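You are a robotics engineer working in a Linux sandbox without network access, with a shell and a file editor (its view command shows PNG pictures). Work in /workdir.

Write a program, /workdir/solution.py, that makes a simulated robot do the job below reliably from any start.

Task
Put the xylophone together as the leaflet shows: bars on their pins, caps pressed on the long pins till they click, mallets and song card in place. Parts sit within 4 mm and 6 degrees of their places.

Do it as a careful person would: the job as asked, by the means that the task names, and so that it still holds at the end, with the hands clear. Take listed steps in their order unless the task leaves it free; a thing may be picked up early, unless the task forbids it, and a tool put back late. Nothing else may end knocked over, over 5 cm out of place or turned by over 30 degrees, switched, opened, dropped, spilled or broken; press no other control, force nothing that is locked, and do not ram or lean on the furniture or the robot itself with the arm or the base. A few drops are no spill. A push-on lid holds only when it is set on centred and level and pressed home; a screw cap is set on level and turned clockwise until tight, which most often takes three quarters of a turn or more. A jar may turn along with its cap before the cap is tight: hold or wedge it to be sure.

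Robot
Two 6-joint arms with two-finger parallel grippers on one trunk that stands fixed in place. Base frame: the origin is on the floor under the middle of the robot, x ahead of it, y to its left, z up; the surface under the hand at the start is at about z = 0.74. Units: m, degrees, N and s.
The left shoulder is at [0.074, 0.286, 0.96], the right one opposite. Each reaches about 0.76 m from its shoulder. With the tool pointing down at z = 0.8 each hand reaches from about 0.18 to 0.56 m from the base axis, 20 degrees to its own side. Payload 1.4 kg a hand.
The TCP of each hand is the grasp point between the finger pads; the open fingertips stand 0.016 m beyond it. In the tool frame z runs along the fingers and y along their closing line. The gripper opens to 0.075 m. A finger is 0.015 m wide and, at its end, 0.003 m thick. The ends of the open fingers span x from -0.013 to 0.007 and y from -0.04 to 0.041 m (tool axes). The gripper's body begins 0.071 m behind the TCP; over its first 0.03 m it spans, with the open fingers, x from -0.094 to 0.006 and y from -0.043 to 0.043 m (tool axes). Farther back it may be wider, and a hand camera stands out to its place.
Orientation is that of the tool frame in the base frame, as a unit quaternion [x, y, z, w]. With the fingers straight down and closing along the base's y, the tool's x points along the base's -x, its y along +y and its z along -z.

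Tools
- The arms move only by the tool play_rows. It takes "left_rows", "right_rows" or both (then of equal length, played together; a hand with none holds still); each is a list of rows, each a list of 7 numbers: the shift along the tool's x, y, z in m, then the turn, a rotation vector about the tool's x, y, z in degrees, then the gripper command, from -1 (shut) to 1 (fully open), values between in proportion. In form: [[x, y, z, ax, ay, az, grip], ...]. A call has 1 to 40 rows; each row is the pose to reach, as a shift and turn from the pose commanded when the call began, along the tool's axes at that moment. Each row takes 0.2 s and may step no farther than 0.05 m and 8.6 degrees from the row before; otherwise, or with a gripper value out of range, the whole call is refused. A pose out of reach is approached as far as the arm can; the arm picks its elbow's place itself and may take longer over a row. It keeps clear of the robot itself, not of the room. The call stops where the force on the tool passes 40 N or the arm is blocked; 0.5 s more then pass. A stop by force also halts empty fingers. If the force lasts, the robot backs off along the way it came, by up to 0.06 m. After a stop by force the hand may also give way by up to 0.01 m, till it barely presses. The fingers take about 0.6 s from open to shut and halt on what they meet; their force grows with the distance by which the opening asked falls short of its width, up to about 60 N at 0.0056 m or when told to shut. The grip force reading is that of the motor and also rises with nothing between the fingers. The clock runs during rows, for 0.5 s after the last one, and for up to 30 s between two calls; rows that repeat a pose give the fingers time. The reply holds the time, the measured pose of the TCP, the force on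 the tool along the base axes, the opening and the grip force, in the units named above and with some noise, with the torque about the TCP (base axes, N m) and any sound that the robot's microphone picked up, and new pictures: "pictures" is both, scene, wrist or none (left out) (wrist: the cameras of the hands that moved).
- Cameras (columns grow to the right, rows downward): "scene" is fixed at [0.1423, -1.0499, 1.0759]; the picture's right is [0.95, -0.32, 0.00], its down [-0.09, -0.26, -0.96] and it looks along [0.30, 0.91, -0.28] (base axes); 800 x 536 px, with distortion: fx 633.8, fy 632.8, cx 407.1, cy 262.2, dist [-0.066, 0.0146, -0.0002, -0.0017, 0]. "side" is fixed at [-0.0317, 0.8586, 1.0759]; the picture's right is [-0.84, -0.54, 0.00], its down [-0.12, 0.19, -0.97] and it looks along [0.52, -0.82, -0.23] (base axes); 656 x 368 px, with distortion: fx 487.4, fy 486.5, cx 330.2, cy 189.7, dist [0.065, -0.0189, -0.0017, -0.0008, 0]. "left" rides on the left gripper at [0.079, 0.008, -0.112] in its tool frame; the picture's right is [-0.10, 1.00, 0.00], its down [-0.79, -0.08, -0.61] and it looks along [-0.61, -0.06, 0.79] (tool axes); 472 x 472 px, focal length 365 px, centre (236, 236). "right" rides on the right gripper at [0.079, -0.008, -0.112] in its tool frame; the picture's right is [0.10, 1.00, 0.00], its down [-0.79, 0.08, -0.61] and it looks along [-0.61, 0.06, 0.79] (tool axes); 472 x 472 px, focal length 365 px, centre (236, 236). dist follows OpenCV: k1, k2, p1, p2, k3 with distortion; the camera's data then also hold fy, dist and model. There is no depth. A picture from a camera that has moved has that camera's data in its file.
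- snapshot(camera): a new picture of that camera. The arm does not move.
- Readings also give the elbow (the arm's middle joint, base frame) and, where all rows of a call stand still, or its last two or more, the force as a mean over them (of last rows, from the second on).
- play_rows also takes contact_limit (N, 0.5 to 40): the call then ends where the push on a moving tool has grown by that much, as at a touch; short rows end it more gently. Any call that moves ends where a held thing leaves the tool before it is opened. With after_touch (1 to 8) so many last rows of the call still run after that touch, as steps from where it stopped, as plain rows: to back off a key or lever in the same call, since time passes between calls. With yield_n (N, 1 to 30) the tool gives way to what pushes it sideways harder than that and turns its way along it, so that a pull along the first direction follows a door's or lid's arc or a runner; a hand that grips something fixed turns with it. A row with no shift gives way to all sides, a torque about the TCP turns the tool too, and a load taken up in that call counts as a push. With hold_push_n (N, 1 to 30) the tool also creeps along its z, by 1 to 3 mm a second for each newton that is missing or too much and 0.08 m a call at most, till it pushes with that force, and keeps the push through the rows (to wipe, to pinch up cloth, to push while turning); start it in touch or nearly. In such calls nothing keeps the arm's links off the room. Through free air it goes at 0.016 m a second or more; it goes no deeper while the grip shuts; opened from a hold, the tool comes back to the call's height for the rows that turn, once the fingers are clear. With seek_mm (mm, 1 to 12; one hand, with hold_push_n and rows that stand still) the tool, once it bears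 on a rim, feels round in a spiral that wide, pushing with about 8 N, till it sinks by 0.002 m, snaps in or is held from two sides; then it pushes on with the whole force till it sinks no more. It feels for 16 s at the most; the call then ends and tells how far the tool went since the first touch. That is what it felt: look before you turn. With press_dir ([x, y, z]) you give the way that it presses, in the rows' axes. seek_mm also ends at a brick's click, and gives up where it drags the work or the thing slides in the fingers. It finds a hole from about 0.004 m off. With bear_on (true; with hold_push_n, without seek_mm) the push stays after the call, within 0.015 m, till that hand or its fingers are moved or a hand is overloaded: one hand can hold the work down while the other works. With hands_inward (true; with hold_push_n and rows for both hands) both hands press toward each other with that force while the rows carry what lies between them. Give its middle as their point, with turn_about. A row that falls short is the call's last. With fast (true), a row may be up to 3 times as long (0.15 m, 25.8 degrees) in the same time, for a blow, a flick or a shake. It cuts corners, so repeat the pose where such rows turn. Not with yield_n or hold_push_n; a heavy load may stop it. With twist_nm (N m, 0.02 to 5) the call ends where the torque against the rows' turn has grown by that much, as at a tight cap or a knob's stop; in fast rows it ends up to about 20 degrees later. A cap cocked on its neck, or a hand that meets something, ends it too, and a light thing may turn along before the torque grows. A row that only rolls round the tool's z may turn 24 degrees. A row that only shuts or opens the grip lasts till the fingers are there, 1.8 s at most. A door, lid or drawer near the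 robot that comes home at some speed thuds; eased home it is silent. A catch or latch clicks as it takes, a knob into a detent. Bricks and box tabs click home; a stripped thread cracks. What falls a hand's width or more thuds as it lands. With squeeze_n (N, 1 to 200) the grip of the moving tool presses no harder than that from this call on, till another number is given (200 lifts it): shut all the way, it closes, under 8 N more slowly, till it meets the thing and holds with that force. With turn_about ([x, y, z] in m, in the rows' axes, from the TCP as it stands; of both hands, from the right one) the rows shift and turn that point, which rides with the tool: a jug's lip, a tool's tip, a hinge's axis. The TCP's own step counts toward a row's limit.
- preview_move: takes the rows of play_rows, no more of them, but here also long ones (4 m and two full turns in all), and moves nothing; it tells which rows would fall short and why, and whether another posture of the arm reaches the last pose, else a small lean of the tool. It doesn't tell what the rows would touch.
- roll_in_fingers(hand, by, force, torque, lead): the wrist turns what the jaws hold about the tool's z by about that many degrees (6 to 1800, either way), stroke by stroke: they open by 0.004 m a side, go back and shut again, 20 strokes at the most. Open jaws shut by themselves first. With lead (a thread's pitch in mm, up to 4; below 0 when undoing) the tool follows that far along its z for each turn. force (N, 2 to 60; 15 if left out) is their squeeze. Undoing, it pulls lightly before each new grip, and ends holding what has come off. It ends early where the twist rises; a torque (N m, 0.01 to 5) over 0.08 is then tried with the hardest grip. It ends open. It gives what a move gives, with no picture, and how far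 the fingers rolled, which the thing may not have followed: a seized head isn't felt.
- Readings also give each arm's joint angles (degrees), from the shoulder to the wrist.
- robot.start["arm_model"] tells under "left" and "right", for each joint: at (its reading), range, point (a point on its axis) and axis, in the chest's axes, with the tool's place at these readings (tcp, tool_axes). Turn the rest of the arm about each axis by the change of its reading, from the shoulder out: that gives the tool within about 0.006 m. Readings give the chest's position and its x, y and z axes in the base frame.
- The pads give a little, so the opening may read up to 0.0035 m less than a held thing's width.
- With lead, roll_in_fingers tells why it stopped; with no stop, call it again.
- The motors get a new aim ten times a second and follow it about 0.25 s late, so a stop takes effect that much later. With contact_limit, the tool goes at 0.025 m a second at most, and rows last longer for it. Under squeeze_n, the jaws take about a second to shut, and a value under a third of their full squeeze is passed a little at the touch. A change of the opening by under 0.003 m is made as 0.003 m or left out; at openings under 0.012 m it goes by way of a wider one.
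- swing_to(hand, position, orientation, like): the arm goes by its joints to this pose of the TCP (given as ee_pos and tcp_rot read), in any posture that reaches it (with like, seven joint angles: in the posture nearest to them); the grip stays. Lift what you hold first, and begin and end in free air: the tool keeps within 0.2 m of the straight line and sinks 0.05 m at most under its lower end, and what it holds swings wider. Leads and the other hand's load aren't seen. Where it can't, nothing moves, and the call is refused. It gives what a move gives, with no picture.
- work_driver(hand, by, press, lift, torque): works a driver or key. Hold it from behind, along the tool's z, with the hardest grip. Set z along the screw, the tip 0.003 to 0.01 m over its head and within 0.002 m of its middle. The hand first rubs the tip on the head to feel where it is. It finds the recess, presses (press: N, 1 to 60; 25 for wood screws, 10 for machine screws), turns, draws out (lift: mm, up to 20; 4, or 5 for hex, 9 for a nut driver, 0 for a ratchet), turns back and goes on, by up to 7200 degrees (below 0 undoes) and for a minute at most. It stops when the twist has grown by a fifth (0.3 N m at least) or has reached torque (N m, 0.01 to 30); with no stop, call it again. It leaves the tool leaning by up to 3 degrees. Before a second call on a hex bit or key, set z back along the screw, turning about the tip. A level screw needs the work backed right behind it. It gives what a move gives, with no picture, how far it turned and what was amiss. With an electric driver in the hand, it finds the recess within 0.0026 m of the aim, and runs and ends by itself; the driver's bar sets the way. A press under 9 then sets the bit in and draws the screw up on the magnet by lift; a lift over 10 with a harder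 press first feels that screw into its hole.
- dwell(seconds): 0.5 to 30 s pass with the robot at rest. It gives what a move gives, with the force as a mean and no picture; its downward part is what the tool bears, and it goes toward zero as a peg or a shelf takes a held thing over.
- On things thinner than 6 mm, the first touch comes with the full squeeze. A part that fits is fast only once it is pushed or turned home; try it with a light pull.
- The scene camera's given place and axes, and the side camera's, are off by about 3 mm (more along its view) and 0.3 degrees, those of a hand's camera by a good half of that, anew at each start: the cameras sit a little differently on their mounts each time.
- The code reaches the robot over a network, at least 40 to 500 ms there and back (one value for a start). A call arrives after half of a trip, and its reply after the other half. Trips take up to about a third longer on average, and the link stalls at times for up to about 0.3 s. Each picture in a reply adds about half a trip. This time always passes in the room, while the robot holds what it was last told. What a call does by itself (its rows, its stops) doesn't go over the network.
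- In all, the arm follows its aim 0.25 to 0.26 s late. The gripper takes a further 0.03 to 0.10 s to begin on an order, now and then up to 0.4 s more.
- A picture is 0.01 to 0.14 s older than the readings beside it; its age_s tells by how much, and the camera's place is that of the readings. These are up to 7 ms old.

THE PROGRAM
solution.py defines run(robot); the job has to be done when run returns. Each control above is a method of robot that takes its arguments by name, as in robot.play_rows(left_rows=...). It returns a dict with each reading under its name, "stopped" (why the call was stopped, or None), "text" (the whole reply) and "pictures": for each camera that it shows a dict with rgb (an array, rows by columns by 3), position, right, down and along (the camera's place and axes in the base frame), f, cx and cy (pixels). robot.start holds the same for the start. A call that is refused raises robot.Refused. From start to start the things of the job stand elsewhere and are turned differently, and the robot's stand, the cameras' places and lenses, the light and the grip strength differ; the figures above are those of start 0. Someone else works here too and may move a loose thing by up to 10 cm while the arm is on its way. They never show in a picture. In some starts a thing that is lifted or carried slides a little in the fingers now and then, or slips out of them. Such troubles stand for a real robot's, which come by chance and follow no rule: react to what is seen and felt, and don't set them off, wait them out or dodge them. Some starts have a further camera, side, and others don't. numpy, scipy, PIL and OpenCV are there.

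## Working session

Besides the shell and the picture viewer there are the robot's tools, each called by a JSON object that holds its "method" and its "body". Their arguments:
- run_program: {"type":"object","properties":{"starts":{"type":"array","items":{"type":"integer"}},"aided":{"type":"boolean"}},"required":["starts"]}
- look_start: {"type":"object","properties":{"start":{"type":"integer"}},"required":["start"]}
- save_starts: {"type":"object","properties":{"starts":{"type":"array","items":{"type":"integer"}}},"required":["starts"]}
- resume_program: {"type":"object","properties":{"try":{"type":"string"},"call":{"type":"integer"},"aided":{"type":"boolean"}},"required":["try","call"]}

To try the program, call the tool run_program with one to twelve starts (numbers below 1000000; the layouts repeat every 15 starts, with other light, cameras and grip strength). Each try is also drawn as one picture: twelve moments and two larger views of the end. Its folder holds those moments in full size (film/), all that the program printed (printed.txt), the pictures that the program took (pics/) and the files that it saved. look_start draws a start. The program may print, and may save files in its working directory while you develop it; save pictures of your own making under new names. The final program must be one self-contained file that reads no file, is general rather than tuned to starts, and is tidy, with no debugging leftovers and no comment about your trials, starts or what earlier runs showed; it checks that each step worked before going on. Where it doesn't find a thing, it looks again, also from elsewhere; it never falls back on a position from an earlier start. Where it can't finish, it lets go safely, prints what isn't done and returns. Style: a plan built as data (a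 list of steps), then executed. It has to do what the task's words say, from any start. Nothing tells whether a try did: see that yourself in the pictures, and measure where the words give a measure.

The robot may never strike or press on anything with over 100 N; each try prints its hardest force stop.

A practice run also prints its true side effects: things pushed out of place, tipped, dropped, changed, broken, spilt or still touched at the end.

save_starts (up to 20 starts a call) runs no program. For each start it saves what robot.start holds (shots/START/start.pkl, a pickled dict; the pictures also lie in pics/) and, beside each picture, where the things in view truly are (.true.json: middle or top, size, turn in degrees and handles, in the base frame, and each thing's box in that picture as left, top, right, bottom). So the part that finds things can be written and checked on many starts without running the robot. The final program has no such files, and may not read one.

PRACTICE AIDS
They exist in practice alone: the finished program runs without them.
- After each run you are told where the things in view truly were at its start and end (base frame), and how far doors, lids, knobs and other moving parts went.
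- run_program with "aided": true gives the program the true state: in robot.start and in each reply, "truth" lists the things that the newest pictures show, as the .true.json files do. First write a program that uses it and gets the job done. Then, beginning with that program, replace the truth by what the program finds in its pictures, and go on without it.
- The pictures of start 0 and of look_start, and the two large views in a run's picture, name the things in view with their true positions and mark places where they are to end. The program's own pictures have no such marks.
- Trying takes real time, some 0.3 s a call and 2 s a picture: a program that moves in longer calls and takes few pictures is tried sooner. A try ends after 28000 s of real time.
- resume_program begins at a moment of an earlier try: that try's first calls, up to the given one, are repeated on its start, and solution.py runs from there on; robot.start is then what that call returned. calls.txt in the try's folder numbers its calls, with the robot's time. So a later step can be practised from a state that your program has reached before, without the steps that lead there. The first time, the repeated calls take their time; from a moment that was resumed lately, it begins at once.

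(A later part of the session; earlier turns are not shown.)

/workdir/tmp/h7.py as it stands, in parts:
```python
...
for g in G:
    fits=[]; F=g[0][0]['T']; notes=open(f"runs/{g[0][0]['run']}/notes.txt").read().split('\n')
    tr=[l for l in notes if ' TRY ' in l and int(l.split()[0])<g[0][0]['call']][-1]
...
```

{"method": "run_program", "body": {"starts": [57,58,59,60,61,62,63,64,65,66,67,68]}}

```text
start 57: the program ran to its end; ended at 1398 s after 843 calls; force stops 0; side effects: none; picture: runs/014_start57/film.png
truly, at the start (base frame, m): xylophone frame middle [0.547, 0.148, 0.769], turned -91.0 degrees; xylophone bar middle [0.57, 0.471, 0.745], turned -90.0 degrees; xylophone bar middle [0.574, -0.232, 0.745], turned -85.0 degrees; xylophone bar middle [0.579, 0.369, 0.745], turned -88.0 degrees; xylophone bar middle [0.501, -0.181, 0.745], turned -85.0 degrees; xylophone bar middle [0.351, 0.522, 0.745], turned -2.0 degrees; xylophone bar middle [0.564, -0.458, 0.745], turned -159.0 degrees; xylophone bar middle [0.537, 0.423, 0.745], turned -96.0 degrees; xylophone bar middle [0.518, -0.106, 0.745], turned 120.0 degrees; xylophone mallet middle [0.372, -0.11, 0.748], turned 166.0 degrees; xylophone mallet middle [0.643, -0.181, 0.753], turned -91.0 degrees; song card middle [0.549, 0.55, 0.781], turned 4.0 degrees; pin cap middle [0.35, 0.225, 0.747], turned 47.0 degrees; pin cap middle [0.302, 0.374, 0.747], turned 136.0 degrees; pin cap middle [0.348, 0.268, 0.747], turned -68.0 degrees; pin cap middle [0.429, 0.368, 0.747], turned -82.0 degrees
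truly, at the end (base frame, m): xylophone frame middle [0.39, 0.12, 0.769], turned -91.0 degrees; xylophone bar middle [0.407, 0.261, 0.781], turned -91.0 degrees; xylophone bar middle [0.406, 0.221, 0.781], turned -91.0 degrees; xylophone bar middle [0.405, 0.181, 0.781], turned -91.0 degrees; xylophone bar middle [0.404, 0.139, 0.781], turned -91.0 degrees; xylophone bar middle [0.404, 0.101, 0.781], turned -91.0 degrees; xylophone bar middle [0.403, 0.059, 0.781], turned -91.0 degrees; xylophone bar middle [0.403, 0.021, 0.781], turned -91.0 degrees; xylophone bar middle [0.402, -0.02, 0.781], turned 89.0 degrees; xylophone mallet middle [0.296, 0.037, 0.77], turned -91.0 degrees; xylophone mallet middle [0.298, 0.208, 0.77], turned 89.0 degrees; song card middle [0.494, 0.039, 0.789], turned -91.0 degrees; pin cap middle [0.45, 0.259, 0.796], turned 47.0 degrees; pin cap middle [0.442, 0.14, 0.796], turned 92.0 degrees; pin cap middle [0.445, 0.18, 0.796], turned -86.0 degrees; pin cap middle [0.447, 0.219, 0.796], turned -118.0 degrees
The xylophone is put together.

start 58: the program ran to its end; ended at 1407 s after 870 calls; force stops 0; side effects: none; picture: runs/014_start58/film.png
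truly, at the start (base frame, m): xylophone frame middle [0.543, -0.004, 0.769], turned -87.0 degrees; xylophone bar middle [0.561, 0.33, 0.745], turned -87.0 degrees; xylophone bar middle [0.35, -0.347, 0.745], turned -106.0 degrees; xylophone bar middle [0.566, 0.223, 0.745], turned -84.0 degrees; xylophone bar middle [0.534, -0.273, 0.745], turned 101.0 degrees; xylophone bar middle [0.493, 0.403, 0.745], turned -93.0 degrees; xylophone bar middle [0.57, -0.324, 0.745], turned -92.0 degrees; xylophone bar middle [0.533, 0.28, 0.745], turned -89.0 degrees; xylophone bar middle [0.349, -0.488, 0.745], turned -147.0 degrees; xylophone mallet middle [0.38, -0.305, 0.754], turned -131.0 degrees; xylophone mallet middle [0.603, -0.28, 0.756], turned -25.0 degrees; song card middle [0.438, 0.465, 0.781], turned -3.0 degrees; pin cap middle [0.544, 0.448, 0.747], turned 160.0 degrees; pin cap middle [0.595, 0.422, 0.747], turned 99.0 degrees; pin cap middle [0.316, 0.09, 0.747], turned 89.0 degrees; pin cap middle [0.311, 0.17, 0.747], turned -97.0 degrees
truly, at the end (base frame, m): xylophone frame middle [0.38, 0.008, 0.769], turned -86.0 degrees; xylophone bar middle [0.383, 0.15, 0.781], turned -85.0 degrees; xylophone bar middle [0.386, 0.108, 0.781], turned -86.0 degrees; xylophone bar middle [0.389, 0.07, 0.781], turned -85.0 degrees; xylophone bar middle [0.392, 0.028, 0.781], turned 95.0 degrees; xylophone bar middle [0.395, -0.01, 0.781], turned -86.0 degrees; xylophone bar middle [0.398, -0.052, 0.781], turned -85.0 degrees; xylophone bar middle [0.402, -0.089, 0.781], turned -85.0 degrees; xylophone bar middle [0.404, -0.132, 0.781], turned -86.0 degrees; xylophone mallet middle [0.28, 0.088, 0.77], turned 94.0 degrees; xylophone mallet middle [0.294, -0.084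, 0.77], turned -86.0 degrees; song card middle [0.489, -0.062, 0.789], turned -86.0 degrees; pin cap middle [0.427, 0.112, 0.796], turned 152.0 degrees; pin cap middle [0.434, -0.128, 0.796], turned 52.0 degrees; pin cap middle [0.433, -0.088, 0.796], turned 155.0 degrees; pin cap middle [0.426, 0.152, 0.796], turned -80.0 degrees
The xylophone is put together.

start 59: the program ran to its end; ended at 1569 s after 934 calls; force stops 0; side effects: none; picture: runs/014_start59/film.png
truly, at the start (base frame, m): xylophone frame middle [0.53, 0.0, 0.769], turned -90.0 degrees; xylophone bar middle [0.497, 0.55, 0.745], turned -90.0 degrees; xylophone bar middle [0.594, -0.576, 0.745], turned -65.0 degrees; xylophone bar middle [0.579, 0.245, 0.745], turned -81.0 degrees; xylophone bar middle [0.659, -0.348, 0.745], turned 45.0 degrees; xylophone bar middle [0.588, 0.341, 0.745], turned 51.0 degrees; xylophone bar middle [0.508, -0.32, 0.745], turned -62.0 degrees; xylophone bar middle [0.444, 0.258, 0.745], turned -45.0 degrees; xylophone bar middle [0.32, -0.182, 0.745], turned -116.0 degrees; xylophone mallet middle [0.388, -0.333, 0.748], turned 154.0 degrees; xylophone mallet middle [0.553, -0.565, 0.748], turned -152.0 degrees; song card middle [0.487, 0.449, 0.781], turned 8.0 degrees; pin cap middle [0.28, 0.363, 0.747], turned -102.0 degrees; pin cap middle [0.421, 0.373, 0.747], turned -121.0 degrees; pin cap middle [0.284, 0.095, 0.747], turned -163.0 degrees; pin cap middle [0.722, 0.362, 0.747], turned 138.0 degrees
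truly, at the end (base frame, m): xylophone frame middle [0.359, 0.009, 0.769], turned -89.0 degrees; xylophone bar middle [0.37, 0.149, 0.781], turned -89.0 degrees; xylophone bar middle [0.371, 0.108, 0.781], turned -89.0 degrees; xylophone bar middle [0.371, 0.07, 0.781], turned -89.0 degrees; xylophone bar middle [0.372, 0.028, 0.781], turned 91.0 degrees; xylophone bar middle [0.373, -0.01, 0.781], turned 91.0 degrees; xylophone bar middle [0.375, -0.051, 0.781], turned -88.0 degrees; xylophone bar middle [0.375, -0.091, 0.781], turned -88.0 degrees; xylophone bar middle [0.376, -0.132, 0.781], turned -89.0 degrees; xylophone mallet middle [0.267, -0.08, 0.77], turned -88.0 degrees; xylophone mallet middle [0.263, 0.093, 0.77], turned 91.0 degrees; song card middle [0.468, -0.069, 0.789], turned -89.0 degrees; pin cap middle [0.41, 0.07, 0.796], turned -162.0 degrees; pin cap middle [0.413, 0.15, 0.796], turned -133.0 degrees; pin cap middle [0.412, 0.11, 0.796], turned -121.0 degrees; pin cap middle [0.406, -0.09, 0.796], turned 126.0 degrees
The xylophone is put together.

start 60: the program ran to its end; ended at 1653 s after 793 calls; force stops 0; side effects: none; picture: runs/014_start60/film.png
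truly, at the start (base frame, m): xylophone frame middle [0.562, 0.002, 0.769], turned -87.0 degrees; xylophone bar middle [0.55, 0.329, 0.745], turned -85.0 degrees; xylophone bar middle [0.485, -0.593, 0.745], turned 75.0 degrees; xylophone bar middle [0.576, 0.22, 0.745], turned -96.0 degrees; xylophone bar middle [0.347, -0.36, 0.745], turned 35.0 degrees; xylophone bar middle [0.255, 0.293, 0.745], turned 133.0 degrees; xylophone bar middle [0.647, -0.308, 0.745], turned -103.0 degrees; xylophone bar middle [0.558, 0.28, 0.745], turned -89.0 degrees; xylophone bar middle [0.316, -0.207, 0.745], turned 57.0 degrees; xylophone mallet middle [0.757, -0.303, 0.754], turned -166.0 degrees; xylophone mallet middle [0.318, -0.248, 0.755], turned -130.0 degrees; song card middle [0.572, 0.49, 0.781], turned -12.0 degrees; pin cap middle [0.372, 0.226, 0.747], turned -89.0 degrees; pin cap middle [0.55, 0.423, 0.747], turned 32.0 degrees; pin cap middle [0.325, -0.013, 0.747], turned 26.0 degrees; pin cap middle [0.459, 0.269, 0.747], turned 141.0 degrees
truly, at the end (base frame, m): xylophone frame middle [0.373, 0.027, 0.769], turned -86.0 degrees; xylophone bar middle [0.377, 0.167, 0.781], turned -86.0 degrees; xylophone bar middle [0.38, 0.127, 0.781], turned 94.0 degrees; xylophone bar middle [0.382, 0.089, 0.781], turned -86.0 degrees; xylophone bar middle [0.385, 0.047, 0.781], turned 94.0 degrees; xylophone bar middle [0.388, 0.009, 0.781], turned 95.0 degrees; xylophone bar middle [0.391, -0.033, 0.781], turned -86.0 degrees; xylophone bar middle [0.394, -0.071, 0.781], turned -86.0 degrees; xylophone bar middle [0.397, -0.111, 0.781], turned 94.0 degrees; xylophone mallet middle [0.274, 0.108, 0.77], turned 94.0 degrees; xylophone mallet middle [0.286, -0.066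, 0.77], turned -85.0 degrees; song card middle [0.483, -0.044, 0.789], turned -86.0 degrees; pin cap middle [0.421, 0.131, 0.796], turned -175.0 degrees; pin cap middle [0.421, 0.091, 0.796], turned 20.0 degrees; pin cap middle [0.424, -0.03, 0.796], turned -3.0 degrees; pin cap middle [0.42, 0.171, 0.796], turned 130.0 degrees
The xylophone is put together.

start 61: the program ran to its end; ended at 1268 s after 747 calls; force stops 0; side effects: none; picture: runs/014_start61/film.png
truly, at the start (base frame, m): xylophone frame middle [0.536, 0.0, 0.769], turned -88.0 degrees; xylophone bar middle [0.591, 0.335, 0.745], turned -90.0 degrees; xylophone bar middle [0.616, -0.329, 0.745], turned -96.0 degrees; xylophone bar middle [0.521, 0.247, 0.745], turned -95.0 degrees; xylophone bar middle [0.434, -0.303, 0.745], turned -131.0 degrees; xylophone bar middle [0.762, 0.293, 0.745], turned 72.0 degrees; xylophone bar middle [0.46, -0.575, 0.745], turned -106.0 degrees; xylophone bar middle [0.435, 0.533, 0.745], turned -88.0 degrees; xylophone bar middle [0.588, -0.267, 0.745], turned -84.0 degrees; xylophone mallet middle [0.388, -0.303, 0.754], turned 157.0 degrees; xylophone mallet middle [0.55, -0.575, 0.751], turned -59.0 degrees; song card middle [0.405, 0.422, 0.781], turned -9.0 degrees; pin cap middle [0.337, 0.236, 0.747], turned -171.0 degrees; pin cap middle [0.635, 0.21, 0.747], turned 92.0 degrees; pin cap middle [0.294, 0.252, 0.747], turned -179.0 degrees; pin cap middle [0.462, 0.316, 0.747], turned -140.0 degrees
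truly, at the end (base frame, m): xylophone frame middle [0.363, 0.022, 0.769], turned -87.0 degrees; xylophone bar middle [0.369, 0.163, 0.781], turned -87.0 degrees; xylophone bar middle [0.371, 0.121, 0.781], turned -87.0 degrees; xylophone bar middle [0.374, 0.083, 0.781], turned -86.0 degrees; xylophone bar middle [0.376, 0.042, 0.781], turned -87.0 degrees; xylophone bar middle [0.378, 0.004, 0.781], turned 94.0 degrees; xylophone bar middle [0.38, -0.038, 0.781], turned -86.0 degrees; xylophone bar middle [0.383, -0.076, 0.781], turned -87.0 degrees; xylophone bar middle [0.385, -0.118, 0.781], turned -87.0 degrees; xylophone mallet middle [0.275, -0.069, 0.77], turned -86.0 degrees; xylophone mallet middle [0.265, 0.102, 0.77], turned 94.0 degrees; song card middle [0.47, -0.053, 0.789], turned -87.0 degrees; pin cap middle [0.412, 0.125, 0.796], turned -169.0 degrees; pin cap middle [0.414, -0.075, 0.796], turned 112.0 degrees; pin cap middle [0.413, 0.085, 0.796], turned -146.0 degrees; pin cap middle [0.412, 0.165, 0.796], turned -153.0 degrees
The xylophone is put together.

start 62: the program ran to its end; ended at 1752 s after 1002 calls; force stops 0; side effects: none; picture: runs/014_start62/film.png
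truly, at the start (base frame, m): xylophone frame middle [0.53, 0.15, 0.769], turned -90.0 degrees; xylophone bar middle [0.689, 0.47, 0.745], turned -164.0 degrees; xylophone bar middle [0.548, -0.222, 0.745], turned -97.0 degrees; xylophone bar middle [0.553, 0.366, 0.745], turned -88.0 degrees; xylophone bar middle [0.579, -0.103, 0.745], turned -93.0 degrees; xylophone bar middle [0.289, 0.43, 0.745], turned 85.0 degrees; xylophone bar middle [0.572, -0.17, 0.745], turned -88.0 degrees; xylophone bar middle [0.49, 0.466, 0.745], turned 122.0 degrees; xylophone bar middle [0.414, -0.293, 0.745], turned 149.0 degrees; xylophone mallet middle [0.505, -0.375, 0.748], turned 179.0 degrees; xylophone mallet middle [0.625, -0.207, 0.748], turned -9.0 degrees; song card middle [0.513, 0.622, 0.781], turned -15.0 degrees; pin cap middle [0.37, 0.197, 0.747], turned 99.0 degrees; pin cap middle [0.433, 0.382, 0.747], turned 92.0 degrees; pin cap middle [0.585, 0.476, 0.747], turned 49.0 degrees; pin cap middle [0.366, 0.507, 0.747], turned 23.0 degrees
truly, at the end (base frame, m): xylophone frame middle [0.402, 0.156, 0.769], turned -89.0 degrees; xylophone bar middle [0.414, 0.296, 0.781], turned 91.0 degrees; xylophone bar middle [0.414, 0.257, 0.781], turned -89.0 degrees; xylophone bar middle [0.415, 0.217, 0.781], turned -89.0 degrees; xylophone bar middle [0.415, 0.177, 0.781], turned -89.0 degrees; xylophone bar middle [0.418, 0.137, 0.781], turned 91.0 degrees; xylophone bar middle [0.417, 0.096, 0.781], turned -89.0 degrees; xylophone bar middle [0.417, 0.058, 0.781], turned 91.0 degrees; xylophone bar middle [0.418, 0.016, 0.781], turned 91.0 degrees; xylophone mallet middle [0.31, 0.071, 0.77], turned -89.0 degrees; xylophone mallet middle [0.307, 0.241, 0.77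], turned 91.0 degrees; song card middle [0.507, 0.078, 0.789], turned -89.0 degrees; pin cap middle [0.457, 0.297, 0.796], turned 97.0 degrees; pin cap middle [0.455, 0.257, 0.796], turned 60.0 degrees; pin cap middle [0.45, 0.097, 0.796], turned 36.0 degrees; pin cap middle [0.453, 0.177, 0.796], turned -34.0 degrees
The xylophone is put together.

start 63: the program ran to its end; ended at 1518 s after 900 calls; force stops 0; side effects: none; picture: runs/014_start63/film.png
truly, at the start (base frame, m): xylophone frame middle [0.487, 0.22, 0.769], turned -5.0 degrees; xylophone bar middle [0.366, 0.594, 0.745], turned -81.0 degrees; xylophone bar middle [0.642, -0.169, 0.745], turned -77.0 degrees; xylophone bar middle [0.597, 0.415, 0.745], turned -113.0 degrees; xylophone bar middle [0.404, -0.143, 0.745], turned -75.0 degrees; xylophone bar middle [0.396, 0.45, 0.745], turned -158.0 degrees; xylophone bar middle [0.706, -0.097, 0.745], turned -76.0 degrees; xylophone bar middle [0.665, 0.542, 0.745], turned -144.0 degrees; xylophone bar middle [0.442, 0.008, 0.745], turned 135.0 degrees; xylophone mallet middle [0.626, -0.146, 0.755], turned 158.0 degrees; xylophone mallet middle [0.511, -0.114, 0.749], turned -65.0 degrees; song card middle [0.526, 0.532, 0.781], turned -8.0 degrees; pin cap middle [0.473, 0.398, 0.747], turned 125.0 degrees; pin cap middle [0.268, 0.405, 0.747], turned 134.0 degrees; pin cap middle [0.558, 0.6, 0.747], turned -165.0 degrees; pin cap middle [0.343, 0.669, 0.747], turned -37.0 degrees
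truly, at the end (base frame, m): xylophone frame middle [0.413, 0.202, 0.769], turned -4.0 degrees; xylophone bar middle [0.274, 0.228, 0.781], turned 176.0 degrees; xylophone bar middle [0.314, 0.223, 0.781], turned -4.0 degrees; xylophone bar middle [0.354, 0.222, 0.781], turned 176.0 degrees; xylophone bar middle [0.394, 0.218, 0.781], turned -4.0 degrees; xylophone bar middle [0.433, 0.216, 0.781], turned 176.0 degrees; xylophone bar middle [0.474, 0.212, 0.781], turned 175.0 degrees; xylophone bar middle [0.513, 0.21, 0.781], turned 176.0 degrees; xylophone bar middle [0.555, 0.208, 0.781], turned 175.0 degrees; xylophone mallet middle [0.491, 0.102, 0.77], turned -4.0 degrees; xylophone mallet middle [0.32, 0.115, 0.77], turned 176.0 degrees; song card middle [0.5, 0.301, 0.789], turned -4.0 degrees; pin cap middle [0.318, 0.264, 0.796], turned 0.0 degrees; pin cap middle [0.357, 0.259, 0.796], turned -92.0 degrees; pin cap middle [0.437, 0.249, 0.796], turned 86.0 degrees; pin cap middle [0.278, 0.269, 0.796], turned -29.0 degrees
The xylophone is put together.

start 64: the program ran to its end; ended at 1334 s after 822 calls; force stops 0; side effects: none; picture: runs/014_start64/film.png
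truly, at the start (base frame, m): xylophone frame middle [0.526, 0.247, 0.769], turned 180.0 degrees; xylophone bar middle [0.534, 0.519, 0.745], turned -95.0 degrees; xylophone bar middle [0.526, 0.024, 0.745], turned 45.0 degrees; xylophone bar middle [0.524, 0.414, 0.745], turned 94.0 degrees; xylophone bar middle [0.251, -0.15, 0.745], turned -64.0 degrees; xylophone bar middle [0.64, 0.459, 0.745], turned 91.0 degrees; xylophone bar middle [0.579, -0.151, 0.745], turned 94.0 degrees; xylophone bar middle [0.428, 0.643, 0.745], turned -173.0 degrees; xylophone bar middle [0.648, 0.013, 0.745], turned -24.0 degrees; xylophone mallet middle [0.443, -0.002, 0.748], turned 102.0 degrees; xylophone mallet middle [0.58, -0.196, 0.754], turned -31.0 degrees; song card middle [0.568, 0.678, 0.781], turned -4.0 degrees; pin cap middle [0.296, 0.512, 0.747], turned 81.0 degrees; pin cap middle [0.225, 0.39, 0.747], turned -36.0 degrees; pin cap middle [0.286, 0.37, 0.747], turned 49.0 degrees; pin cap middle [0.535, 0.578, 0.747], turned -159.0 degrees
truly, at the end (base frame, m): xylophone frame middle [0.464, 0.232, 0.769], turned 180.0 degrees; xylophone bar middle [0.603, 0.217, 0.781], turned 180.0 degrees; xylophone bar middle [0.563, 0.218, 0.781], turned 0.0 degrees; xylophone bar middle [0.523, 0.218, 0.781], turned 0.0 degrees; xylophone bar middle [0.483, 0.218, 0.781], turned 180.0 degrees; xylophone bar middle [0.443, 0.218, 0.781], turned 0.0 degrees; xylophone bar middle [0.404, 0.216, 0.781], turned -179.0 degrees; xylophone bar middle [0.365, 0.218, 0.781], turned 1.0 degrees; xylophone bar middle [0.325, 0.217, 0.781], turned 0.0 degrees; xylophone mallet middle [0.375, 0.326, 0.77], turned -179.0 degrees; xylophone mallet middle [0.542, 0.326, 0.77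], turned 0.0 degrees; song card middle [0.383, 0.125, 0.789], turned 0.0 degrees; pin cap middle [0.484, 0.181, 0.796], turned -71.0 degrees; pin cap middle [0.324, 0.19, 0.796], turned -158.0 degrees; pin cap middle [0.524, 0.179, 0.796], turned -148.0 degrees; pin cap middle [0.364, 0.188, 0.796], turned 79.0 degrees
The xylophone is put together.

start 65: the program ran to its end; ended at 1268 s after 783 calls; force stops 0; side effects: none; picture: runs/014_start65/film.png
truly, at the start (base frame, m): xylophone frame middle [0.523, 0.059, 0.769], turned -90.0 degrees; xylophone bar middle [0.433, 0.474, 0.745], turned 162.0 degrees; xylophone bar middle [0.516, -0.54, 0.745], turned 150.0 degrees; xylophone bar middle [0.497, 0.27, 0.745], turned -93.0 degrees; xylophone bar middle [0.328, -0.413, 0.745], turned 171.0 degrees; xylophone bar middle [0.583, 0.407, 0.745], turned 72.0 degrees; xylophone bar middle [0.652, -0.237, 0.745], turned 177.0 degrees; xylophone bar middle [0.577, 0.333, 0.745], turned -98.0 degrees; xylophone bar middle [0.478, -0.285, 0.745], turned 135.0 degrees; xylophone mallet middle [0.403, -0.435, 0.748], turned -106.0 degrees; xylophone mallet middle [0.675, -0.333, 0.748], turned -173.0 degrees; song card middle [0.571, 0.544, 0.781], turned -12.0 degrees; pin cap middle [0.634, 0.289, 0.747], turned 171.0 degrees; pin cap middle [0.373, 0.279, 0.747], turned -101.0 degrees; pin cap middle [0.312, 0.208, 0.747], turned 145.0 degrees; pin cap middle [0.411, 0.352, 0.747], turned -95.0 degrees
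truly, at the end (base frame, m): xylophone frame middle [0.374, 0.044, 0.769], turned -90.0 degrees; xylophone bar middle [0.389, 0.185, 0.781], turned 90.0 degrees; xylophone bar middle [0.388, 0.143, 0.781], turned 90.0 degrees; xylophone bar middle [0.388, 0.105, 0.781], turned -90.0 degrees; xylophone bar middle [0.388, 0.063, 0.781], turned -90.0 degrees; xylophone bar middle [0.387, 0.025, 0.781], turned 90.0 degrees; xylophone bar middle [0.387, -0.016, 0.781], turned -90.0 degrees; xylophone bar middle [0.387, -0.055, 0.781], turned -90.0 degrees; xylophone bar middle [0.386, -0.097, 0.781], turned 89.0 degrees; xylophone mallet middle [0.28, -0.041, 0.77], turned -90.0 degrees; xylophone mallet middle [0.281, 0.131, 0.77], turned 89.0 degrees; song card middle [0.478, -0.035, 0.789], turned -91.0 degrees; pin cap middle [0.418, -0.056, 0.796], turned 169.0 degrees; pin cap middle [0.432, 0.184, 0.796], turned -121.0 degrees; pin cap middle [0.427, 0.104, 0.796], turned 146.0 degrees; pin cap middle [0.429, 0.144, 0.796], turned -124.0 degrees
The xylophone is put together.

start 66: the program ran to its end; ended at 1443 s after 882 calls; force stops 0; side effects: none; picture: runs/014_start66/film.png
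truly, at the start (base frame, m): xylophone frame middle [0.548, 0.198, 0.769], turned -95.0 degrees; xylophone bar middle [0.65, 0.547, 0.745], turned 71.0 degrees; xylophone bar middle [0.403, -0.135, 0.745], turned -84.0 degrees; xylophone bar middle [0.593, 0.425, 0.745], turned -93.0 degrees; xylophone bar middle [0.387, -0.245, 0.745], turned -160.0 degrees; xylophone bar middle [0.269, 0.609, 0.745], turned 162.0 degrees; xylophone bar middle [0.661, -0.192, 0.745], turned -156.0 degrees; xylophone bar middle [0.5, 0.517, 0.745], turned -105.0 degrees; xylophone bar middle [0.578, -0.04, 0.745], turned -94.0 degrees; xylophone mallet middle [0.399, -0.084, 0.748], turned -168.0 degrees; xylophone mallet middle [0.605, -0.121, 0.748], turned 51.0 degrees; song card middle [0.624, 0.666, 0.781], turned 26.0 degrees; pin cap middle [0.372, 0.25, 0.747], turned -96.0 degrees; pin cap middle [0.335, 0.637, 0.747], turned -154.0 degrees; pin cap middle [0.287, 0.441, 0.747], turned 24.0 degrees; pin cap middle [0.28, 0.349, 0.747], turned -21.0 degrees
truly, at the end (base frame, m): xylophone frame middle [0.429, 0.216, 0.769], turned -94.0 degrees; xylophone bar middle [0.454, 0.355, 0.781], turned 86.0 degrees; xylophone bar middle [0.451, 0.316, 0.781], turned -94.0 degrees; xylophone bar middle [0.448, 0.275, 0.781], turned -94.0 degrees; xylophone bar middle [0.445, 0.236, 0.781], turned -94.0 degrees; xylophone bar middle [0.442, 0.195, 0.781], turned 86.0 degrees; xylophone bar middle [0.439, 0.156, 0.781], turned 86.0 degrees; xylophone bar middle [0.436, 0.116, 0.781], turned -94.0 degrees; xylophone bar middle [0.433, 0.075, 0.781], turned -94.0 degrees; xylophone mallet middle [0.33, 0.138, 0.77], turned -94.0 degrees; xylophone mallet middle [0.344, 0.307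, 0.77], turned 86.0 degrees; song card middle [0.527, 0.13, 0.789], turned -95.0 degrees; pin cap middle [0.492, 0.312, 0.796], turned -117.0 degrees; pin cap middle [0.497, 0.351, 0.796], turned 126.0 degrees; pin cap middle [0.487, 0.272, 0.796], turned -56.0 degrees; pin cap middle [0.482, 0.232, 0.796], turned -145.0 degrees
The xylophone is put together.

start 67: the program ran to its end; ended at 1390 s after 796 calls; force stops 0; side effects: none; picture: runs/014_start67/film.png
truly, at the start (base frame, m): xylophone frame middle [0.534, 0.081, 0.769], turned -91.0 degrees; xylophone bar middle [0.344, 0.34, 0.745], turned 81.0 degrees; xylophone bar middle [0.31, -0.354, 0.745], turned -2.0 degrees; xylophone bar middle [0.592, 0.297, 0.745], turned -86.0 degrees; xylophone bar middle [0.507, -0.177, 0.745], turned -52.0 degrees; xylophone bar middle [0.641, 0.644, 0.745], turned -106.0 degrees; xylophone bar middle [0.726, -0.443, 0.745], turned -121.0 degrees; xylophone bar middle [0.516, 0.42, 0.745], turned -107.0 degrees; xylophone bar middle [0.461, -0.264, 0.745], turned 90.0 degrees; xylophone mallet middle [0.487, -0.314, 0.748], turned 7.0 degrees; xylophone mallet middle [0.488, -0.215, 0.754], turned -143.0 degrees; song card middle [0.515, 0.539, 0.781], turned 21.0 degrees; pin cap middle [0.375, 0.217, 0.747], turned 120.0 degrees; pin cap middle [0.404, 0.514, 0.747], turned -123.0 degrees; pin cap middle [0.64, 0.562, 0.747], turned -136.0 degrees; pin cap middle [0.361, 0.453, 0.747], turned 41.0 degrees
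truly, at the end (base frame, m): xylophone frame middle [0.395, 0.087, 0.769], turned -90.0 degrees; xylophone bar middle [0.41, 0.227, 0.781], turned 90.0 degrees; xylophone bar middle [0.408, 0.186, 0.781], turned -90.0 degrees; xylophone bar middle [0.408, 0.148, 0.781], turned -90.0 degrees; xylophone bar middle [0.408, 0.107, 0.781], turned -89.0 degrees; xylophone bar middle [0.409, 0.068, 0.781], turned -90.0 degrees; xylophone bar middle [0.409, 0.026, 0.781], turned -90.0 degrees; xylophone bar middle [0.41, -0.012, 0.781], turned -90.0 degrees; xylophone bar middle [0.409, -0.054, 0.781], turned 90.0 degrees; xylophone mallet middle [0.302, 0.173, 0.77], turned 90.0 degrees; xylophone mallet middle [0.303, 0.002, 0.77], turned -90.0 degrees; song card middle [0.503, 0.009, 0.789], turned -90.0 degrees; pin cap middle [0.449, 0.187, 0.796], turned 120.0 degrees; pin cap middle [0.446, 0.107, 0.796], turned 161.0 degrees; pin cap middle [0.439, -0.053, 0.796], turned -162.0 degrees; pin cap middle [0.451, 0.227, 0.796], turned -2.0 degrees
The xylophone is put together.

start 68: the program ran to its end; ended at 736 s after 352 calls; force stops 0; side effects: none; picture: runs/014_start68/film.png
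truly, at the start (base frame, m): xylophone frame middle [0.538, 0.09, 0.769], turned -88.0 degrees; xylophone bar middle [0.577, 0.395, 0.745], turned -64.0 degrees; xylophone bar middle [0.679, -0.271, 0.745], turned 88.0 degrees; xylophone bar middle [0.542, 0.309, 0.745], turned -86.0 degrees; xylophone bar middle [0.556, -0.167, 0.745], turned -86.0 degrees; xylophone bar middle [0.667, 0.472, 0.745], turned -89.0 degrees; xylophone bar middle [0.569, -0.221, 0.745], turned -94.0 degrees; xylophone bar middle [0.427, 0.451, 0.745], turned -17.0 degrees; xylophone bar middle [0.587, -0.12, 0.745], turned -93.0 degrees; xylophone mallet middle [0.456, -0.26, 0.754], turned -145.0 degrees; xylophone mallet middle [0.72, -0.212, 0.754], turned -133.0 degrees; song card middle [0.524, 0.559, 0.781], turned -10.0 degrees; pin cap middle [0.411, 0.304, 0.747], turned -148.0 degrees; pin cap middle [0.374, 0.471, 0.747], turned -16.0 degrees; pin cap middle [0.375, 0.373, 0.747], turned 121.0 degrees; pin cap middle [0.522, 0.466, 0.747], turned 104.0 degrees
truly, at the end (base frame, m): xylophone frame middle [0.381, 0.066, 0.769], turned -87.0 degrees; xylophone bar middle [0.388, 0.208, 0.781], turned -87.0 degrees; xylophone bar middle [0.679, -0.271, 0.745], turned 88.0 degrees; xylophone bar middle [0.542, 0.309, 0.745], turned -86.0 degrees; xylophone bar middle [0.556, -0.167, 0.745], turned -86.0 degrees; xylophone bar middle [0.667, 0.472, 0.745], turned -89.0 degrees; xylophone bar middle [0.569, -0.221, 0.745], turned -94.0 degrees; xylophone bar middle [0.427, 0.451, 0.745], turned -17.0 degrees; xylophone bar middle [0.374, -0.199, 0.745], turned -90.0 degrees; xylophone mallet middle [0.456, -0.26, 0.754], turned -145.0 degrees; xylophone mallet middle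 [0.72, -0.212, 0.754], turned -133.0 degrees; song card middle [0.524, 0.559, 0.781], turned -10.0 degrees; pin cap middle [0.411, 0.304, 0.747], turned -148.0 degrees; pin cap middle [0.374, 0.471, 0.747], turned -16.0 degrees; pin cap middle [0.375, 0.373, 0.747], turned 121.0 degrees; pin cap middle [0.522, 0.466, 0.747], turned 104.0 degrees
Not done: put the orange bar on its pins; put the yellow bar on its pins; put the green bar on its p
```

```bash
cd /workdir; grep -a "SETBACK\|EVENT\|CRASH\|SLID\|LET GO\|NOT FOUND\|MISS\|STROKE" runs/014_start*/notes.txt | sed 's|runs/014_start||; s|/notes.txt||' | cut -c1-190; grep -a "OFFSET mallet\|OFFSET song" runs/014_start*/notes.txt | sed 's|runs/014_start||; s|/notes.txt||' | cut -c1-100
```

```text
57:207 STROKE mallet 2 right hook [ 0.6481 -0.2468  0.7583] -91 -> [ 0.6611 -0.2394  0.7583] -31
57:244 SETBACK put the orange bar on its pins the orange bar is not where it was
58:259 SETBACK put the green bar on its pins the mallet 1 has shifted
58:460 SLID cap 5
58:470 SLID cap 5
58:505 SLID cap 6
59:167 SETBACK put the orange bar on its pins the orange bar has shifted
59:217 STROKE orange bar right press [ 0.6009 -0.5786  0.7425] 25 -> [ 0.5471 -0.6378  0.7425] 25
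59:241 STROKE orange bar right press [ 0.5429 -0.6497  0.7399] 27 -> [ 0.4639 -0.6623  0.7399] 27
59:370 SLID teal bar
59:372 SLID teal bar
59:375 SLID teal bar
59:431 SETBACK put the purple bar on its pins the fingers missed the purple bar
59:725 STROKE cap 8 right press [ 0.7582 -0.1593  0.7403] 0 -> [ 0.6406 -0.183   0.7403] 0
59:730 SETBACK press a cap on the pink bar's long pin the cap 8 is not where it was
59:737 STROKE cap 8 right press [ 0.7571 -0.1577  0.7404] 0 -> [ 0.6373 -0.1504  0.7404] 0
61:595 STROKE cap 1 right press [ 0.7453 -0.3862  0.7401] 0 -> [ 0.6341 -0.3409  0.7401] 0
62:142 STROKE red bar left hook [0.6956 0.4795 0.7401] 107 -> [0.6236 0.4954 0.7401] 79
62:238 EVENT stopped in row 6 (left hand): the held thing left the tool; the commanded pose is now the measured one None
62:238 SETBACK put the orange bar on its pins the left arm was stopped: stopped in row 6 (left hand): the held thing left the tool; the commanded pose is now the measured one
62:239 LET GO orange bar [ 0.3123 -0.1988  0.7825] 0.0
62:525 SLID cap 2
62:617 SLID cap 4
62:717 SLID cap 1
62:720 SLID cap 1
63:276 SETBACK put the blue bar on its pins the blue bar is not where it was
63:343 STROKE purple bar left press [0.6677 0.5417 0.7401] 125 -> [0.6771 0.4623 0.7401] 125
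63:367 STROKE purple bar left press [0.6859 0.4538 0.7401] 106 -> [0.5693 0.4252 0.7401] 106
64:261 SETBACK put the blue bar on its pins the mallet 2 has shifted
64:279 SETBACK put the blue bar on its pins the blue bar has shifted
64:280 STROKE blue bar right press [ 0.5668 -0.1512  0.735 ] 4 -> [ 0.4517 -0.185   0.735 ] 4
64:367 SETBACK put the pink bar on its pins the pink bar has shifted
64:389 SETBACK put the pink bar on its pins the pink bar has shifted
65:273 STROKE blue bar right hook [ 0.6481 -0.2369  0.7402] 87 -> [ 0.6182 -0.2258  0.7402] 71
65:393 SLID cap 4
65:449 SLID cap 8
65:457 SLID cap 8
65:702 SETBACK lay the second mallet in its cradles the mallet 1 does not lie right in its seat
66:318 STROKE blue bar right hook [ 0.6626 -0.1898  0.7401] 115 -> [ 0.639  -0.2112  0.7401] 131
67:140 SETBACK put the red bar on its pins the red bar is not where it was
67:262 STROKE teal bar left press [0.6396 0.6436 0.74  ] 164 -> [0.5196 0.6422 0.74  ] 164
67:733 SLID mallet 2
68:170 SETBACK put the orange bar on its pins the mallet 2 is not where it was
68:180 SETBACK put the orange bar on its pins the mallet 2 is not where it was
68:190 SETBACK put the orange bar on its pins the mallet 2 is not where it was
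68:250 SETBACK put the orange bar on its pins the mallet 2 is not where it was
68:260 SETBACK put the orange bar on its pins the mallet 2 is not where it was
68:270 SETBACK put the orange bar on its pins the mallet 2 is not where it was
68:330 SETBACK put the orange bar on its pins the mallet 2 is not where it was
68:340 SETBACK put the orange bar on its pins the mallet 2 is not where it was
68:350 SETBACK put the orange bar on its pins the mallet 2 is not where it was
57:766 OFFSET mallet 1 [-0.5  0.2 -0.2  0.  -0.6  0.2]
57:810 OFFSET mallet 2 [ 0.1  0.5  0.   0.  -0.2 -0.1]
57:842 OFFSET song card [-0.2 -0.1  0.2  0.2 -0.1 -0.2]
58:784 OFFSET mallet 1 [-0.2  0.4 -0.2  0.  -0.6 -0.2]
58:831 OFFSET mallet 2 [ 2.6 -0.2 -0.4  0.   0.1 -0. ]
58:868 OFFSET song card [-1.6 -0.3 -0.6  1.6 -0.2 -0.4]
59:831 OFFSET mallet 1 [ 1.1  0.  -0.5 -0.  -0.   0.3]
59:879 OFFSET mallet 2 [ 0.5  0.8  0.2  0.  -0.4  0.1]
59:932 OFFSET song card [-0.2  0.   0.5 -5.2 -0.2 -0.1]
60:702 OFFSET mallet 2 [ 1.2  0.3 -0.3 -0.  -0.8 -0. ]
60:759 OFFSET mallet 1 [ 2.5 -0.4  0.1 -0.  -0.1  0.1]
60:792 OFFSET song card [-1.6 -0.1  0.2  0.8 -0.2 -0.1]
61:682 OFFSET mallet 1 [ 0.2 -0.7  0.8 -0.   1.3  0.4]
61:714 OFFSET mallet 2 [-0.3  0.4  2.  -0.   0.8 -0. ]
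61:746 OFFSET song card [ 1.2  0.1 -2.4  6.1  0.2  0.1]
62:900 OFFSET mallet 2 [-1.5 -0.1  0.8 -0.  -0.4 -0.5]
62:957 OFFSET mallet 1 [ 2.5 -0.1 -0.4  0.   1.1 -0.4]
62:1001 OFFSET song card [-1.4  0.3 -0.8  2.1  0.2 -0.1]
63:835 OFFSET mallet 1 [-0.9 -0.2 -0.2 -0.  -0.3 -0. ]
63:866 OFFSET mallet 2 [ 1.6  0.6 -0.5  0.  -0.3  0.3]
63:899 OFFSET song card [-1.8 -0.1 -0.8 -0.2  0.5 -0. ]
64:735 OFFSET mallet 1 [ 1.6 -0.2  0.2 -0.  -0.   0.2]
64:767 OFFSET mallet 2 [-0.3  0.1 -0.1 -0.   0.2 -0.1]
64:820 OFFSET song card [-1.3  0.4 -0.1  6.2 -0.1  0.1]
65:644 OFFSET mallet 2 [ 2.2  0.4 -0.2 -0.   0.1 -0. ]
65:702 OFFSET mallet 1 [ 2.6 -0.4 -1.7  0.   0.2 -0.1]
65:740 OFFSET mallet 1 [ 1.4  0.1 -0.1  0.   0.2 -0. ]
65:782 OFFSET song card [-0.7  0.2  0.3 -0.4 -0.2 -0.1]
66:787 OFFSET mallet 2 [ 0.2  0.7 -0.1  0.  -0.4  0.2]
66:846 OFFSET mallet 1 [-0.9 -0.7  0.3 -0.  -0.6  0.1]
66:881 OFFSET song card [-1.9  0.2 -0.   1.5  0.3 -0.4]
67:711 OFFSET mallet 1 [-1.1  0.9 -0.9  0.  -0.4 -0.1]
67:749 OFFSET mallet 2 [ 1.  -0.6  0.1  0.   0.2 -0. ]
67:795 OFFSET song card [-1.4 -0.2  0.1 -5.7 -0.2 -0. ]
```

```bash
cd /workdir; awk '/GRASP mallet/{p=1} p' runs/014_start64/notes.txt | cut -c1-200 | head -90
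```

```text
257 GRASP mallet 2 right [ 0.6286 -0.227   0.7506] tilt 17 cost 2.1 to [ 0.3722 -0.158   0.7507]
261 sight mallet 2 52/0.91(0/0) [ 7.7  2.4  1.6  0.  -0.  -0.1]
261 SETBACK put the blue bar on its pins the mallet 2 has shifted
262 GRASP mallet 2 right [ 0.6365 -0.229   0.7518] tilt 27 cost 2.6 to [ 0.3722 -0.158   0.7507]
264 sight mallet 2 45/0.88(0/0) [-0.7 -0.2 -0.1 -0.   0.   0. ]
268 shut 0.0095 [-1.8 -1.6 -1.3  0.3  0.5  0.1]
269 held mallet 2 34/0.97(0/0) [ 2.3  1.5  1.  -0.6  0.1 -1.7] 33/0.97(0/0) [ 2.7  1.6  0.7 -1.1  0.1 -1.5]
272 held mallet 2 33/0.97(0/0) [ 2.   1.6  1.1 -0.5  0.1 -1.4] 33/0.97(0/0) [ 1.6  1.6  1.9 -0.9  0.2 -1.2]
274 PUT mallet 2 [-1.5 -4.7 -1.9 -0.8  0.5 -0.1]
277 GRASP blue bar right [ 0.57   -0.1466  0.7402] tilt 30 cost 2.9 to [0.3532 0.2267 0.7757]
279 sight blue bar 115/0.98(34/36) [-3.6 -4.4 -5.2  0.   0.4 -0.3]
279 SETBACK put the blue bar on its pins the blue bar has shifted
280 STROKE blue bar right press [ 0.5668 -0.1512  0.735 ] 4 -> [ 0.4517 -0.185   0.735 ] 4
282 sight blue bar 102/0.99(23/24) [ 2.6 -0.2 -1.1 -0.   0.   0.1]
286 down [ 1.9  0.2  0.7  0.5  0.5 -0. ] [-1.5428  0.9446 -1.104 ]
288 drag [-8.4832 -2.5873  0.2083]
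289 drag [-10.6303  -1.9652  -0.2299]
290 drag [-10.0171  -1.5466  -0.0827]
291 drag [-9.7041 -1.2831 -0.0114]
292 drag [-8.7613 -0.9558  0.007 ]
293 drag [-8.5721 -1.033   0.0141]
294 drag [-8.6474 -1.2533  0.0553]
295 drag [-8.4582 -0.731   0.4325]
296 drag [-7.7279 -0.7683  0.1764]
297 drag [-7.1617 -0.4765  0.5198]
298 drag [-7.6797 -0.4493  0.4319]
299 drag [-6.5416 -0.745   0.5895]
307 found blue bar [ 0.4539 -0.1778  0.7399] 11 [169, 124]
307 GRASP blue bar right [ 0.4539 -0.1778  0.7399] tilt 30 cost 3.5 to [0.3532 0.2267 0.7757]
309 sight blue bar 122/0.99(37/38) [-0.9  2.7 -0.4  0.   0.2  0.2]
314 shut 0.0228 [-1.3 -0.8 -0.9  0.1  0.2  0.1]
315 held blue bar 80/0.94(33/38) [ 2.5  1.5  2.4 -0.2  0.7 -0.4] 82/0.96(35/38) [ 2.3  1.5  2.7 -0.4  0.7 -0.3]
318 held blue bar 71/0.84(35/38) [ 2.6  1.4  2.4 -0.2  0.7 -0.3] 69/0.77c(69/90) [ 2.1  1.5  3.3 -0.7  0.4 -0.3]
318 base 206/0.84(82/98) [-2.9  3.7 -1.7  0.2  0.1 -0.3]
320 held blue bar 77/0.85c(77/91) [ 2.6  1.4  2.3 -0.2  0.5 -0.3] 72/0.85(36/38) [ 2.5  1.5  2.6 -0.5  0.7 -0.1]
320 base 196/0.82(85/108) [ 0.4  1.3  0.8 -0.  -0.  -0.3]
320 line 1.66 0.43 0.59
323 held blue bar 74/0.87(38/38) [ 2.7  1.4  2.2 -0.2  0.7 -0.2] 72/0.85(36/38) [ 2.4  1.4  2.6 -0.5  0.6 -0. ]
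323 base 200/0.81(88/112) [ 2.3 -1.7 -0.1  0.   0.1  0.4]
323 line 2.5 0.54 0.64
325 held blue bar 77/0.85c(77/91) [ 2.6  1.4  2.4 -0.2  0.5 -0.3] 72/0.84(36/38) [ 2.4  1.5  2.7 -0.6  0.6  0. ]
325 base 212/0.87(100/111) [ 1.1 -0.3  0.1  0.  -0.  -0. ]
325 line 0.99 0.06 0.59
329 held blue bar 71/0.84(35/38) [ 2.6  1.4  2.3 -0.3  0.8 -0. ] 76/0.84c(76/91) [ 2.5  1.4  2.6 -0.7  0.5 -0. ]
329 base 191/0.80(86/107) [ 0.1 -0.  -0.   0.  -0.   0.1]
329 line 0.46 0.29 0.57
330 lowered [-1.8 -0.2 15.2  0.8  1.  -0.4]
331 TRY blue bar (0, 0) 1.5 [-2.2  1.5  8.4  0.2  0.5  0.2]
332 TRY blue bar (0, 0) 3 [-3.2  2.2 -4.7  0.7  0.9  0.1]
336 base 271/0.88(134/144) [-3.   0.6  1.4  0.   0.1 -0.2]
336 SEATED blue bar 105/0.83(28/38) [-1.2  0.7  0.2 -0.2  0.3  0.3]
336 OFFSET blue bar [-0.9  0.7 -0.  -0.   0.2  0.3]
336 saved put the blue bar on its pins 565
336 GRASP purple bar left [0.4206 0.6504 0.74  ] tilt 20 cost 1.7 to [0.3122 0.2244 0.7757]
340 sight purple bar 102/0.86c(102/118) [ 0.3  0.   0.8  0.  -0.1 -0.1]
345 shut 0.023 [ 0.2  0.1  1.3 -0.3  0.3 -0.1]
346 held purple bar 65/0.75(23/38) [ 1.9 -0.3 -0.6  0.2  0.2  0.4] 68/0.78(26/38) [ 1.7 -0.3 -1.3  0.4 -0.9  0.4]
350 held purple bar 78/0.90(29/38) [ 1.9 -0.3 -0.4  0.3 -0.2  0.3] 78/0.90(29/38) [ 2.  -0.3 -0.6  0.4 -0.1  0.3]
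350 base 168/0.82(73/104) [-1.2 -1.5  0.1 -0.1  0.   0. ]
352 held purple bar 79/0.91(30/38) [ 1.9 -0.3 -0.6  0.4 -0.1  0.3] 78/0.90(29/38) [ 2.  -0.3 -0.7  0.4  0.   0.3]
352 base 128/0.71(46/87) [-0.4 -0.2  0.3  0.   0.  -0. ]
352 line 4.96 0.02 1.61
355 held purple bar 75/0.86(26/38) [ 1.8 -0.3 -0.3  0.3 -0.1  0.3] 78/0.90(29/38) [ 1.8 -0.4 -0.4  0.5 -0.   0.3]
355 base 134/0.74(59/87) [ 0.2  0.3  0.6 -0.   0.   0. ]
355 line 0.82 0.02 0.66
356 lowered [-0.8 -1.2 18.8 -1.1  0.1  0.1]
357 TRY purple bar (0, 0) 1.5 [-0.7 -0.9 14.4 -0.2 -0.1  0. ]
358 TRY purple bar (0, 0) 3 [-0.9 -1.7 -1.1 -0.6  0.   0.1]
362 base 218/0.81(121/152) [ 1.  -0.8  0.5 -0.2 -0.1  0.1]
362 SEATED purple bar 93/0.83(33/37) [-1.9 -0.9  0.9  0.1  0.   0.1]
362 OFFSET purple bar [-1.5 -0.9  0.4  0.  -0.1  0.1]
362 saved put the purple bar on its pins 610
362 GRASP pink bar right [0.64   0.0177 0.7402] tilt 45 cost 4.3 to [ 0.34  -0.025  0.74 ]
367 sight pink bar 128/0.98(36/38) [ 3.4 -8.9  2.8 -0.  -0.2 -0. ]
367 SETBACK put the pink bar on its pins the pink bar has shifted
368 GRASP pink bar right [0.6495 0.0172 0.7429] tilt 45 cost 5.0 to [ 0.34  -0.025  0.74 ]
370 sight pink bar 126/0.98(34/36) [-2.  -3.   0.2  0.  -0.1 -0.4]
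375 shut 0.0228 [-2.8 -0.2  0.   0.2  0.1 -0.3]
376 held pink bar 70/0.99(37/38) [-0.6  1.6 -0.  -0.  -0.2  0.2] 70/0.99(37/38) [-0.8  1.6  0.3 -0.1 -0.2  0.3]
380 held pink bar 70/0.99(37/38) [-0.7  1.7  0.1 -0.  -0.2  0.2] 69/0.97(36/38) [-1.1  1.7  0.8 -0.1 -0.3  0.2]
382 PUT pink bar [-5.8  2.  -5.1  0.6  1.4 -0.1]
385 GRASP pink bar left [ 0.3353 -0.0291  0.74  ] tilt 10 cost 1.5 to [0.2737 0.2261 0.7757]
389 sight pink bar 105/0.95(30/36) [ 6.6 -5.7  0.4  0.  -0.  -0.6]
389 SETBACK put the pink bar on its pins the pink bar has shifted
390 GRASP pink bar left [ 0.3436 -0.0262  0.7404] tilt 0 cost 1.5 to [0.2737 0.2261 0.7757]
392 sight pink bar 123/0.95(31/37) [-0.5  0.  -0.1  0.  -0.  -0.1]
397 shut 0.023 [ 0.  -0.5 -0.6  0.6  0.1 -0. ]
398 held pink bar 79/0.92(30/37) [ 0.1 -0.3 -1.2  0.1  0.6  0.1] 77/0.90(29/37) [ 0.2 -0.3 -1.6  0.3  0.9  0.2]
401 held pink bar 72/0.84(31/37) [-0.2 -0.3 -0.5 -0.  -0.2  0. ] 75/0.87(33/37) [-0.3 -0.3 -0.4 -0.1 -0.2  0. ]
401 base 120/0.76(74/102) [ 0.3  0.9  0.1 -0.  -0.1 -0.1]
```

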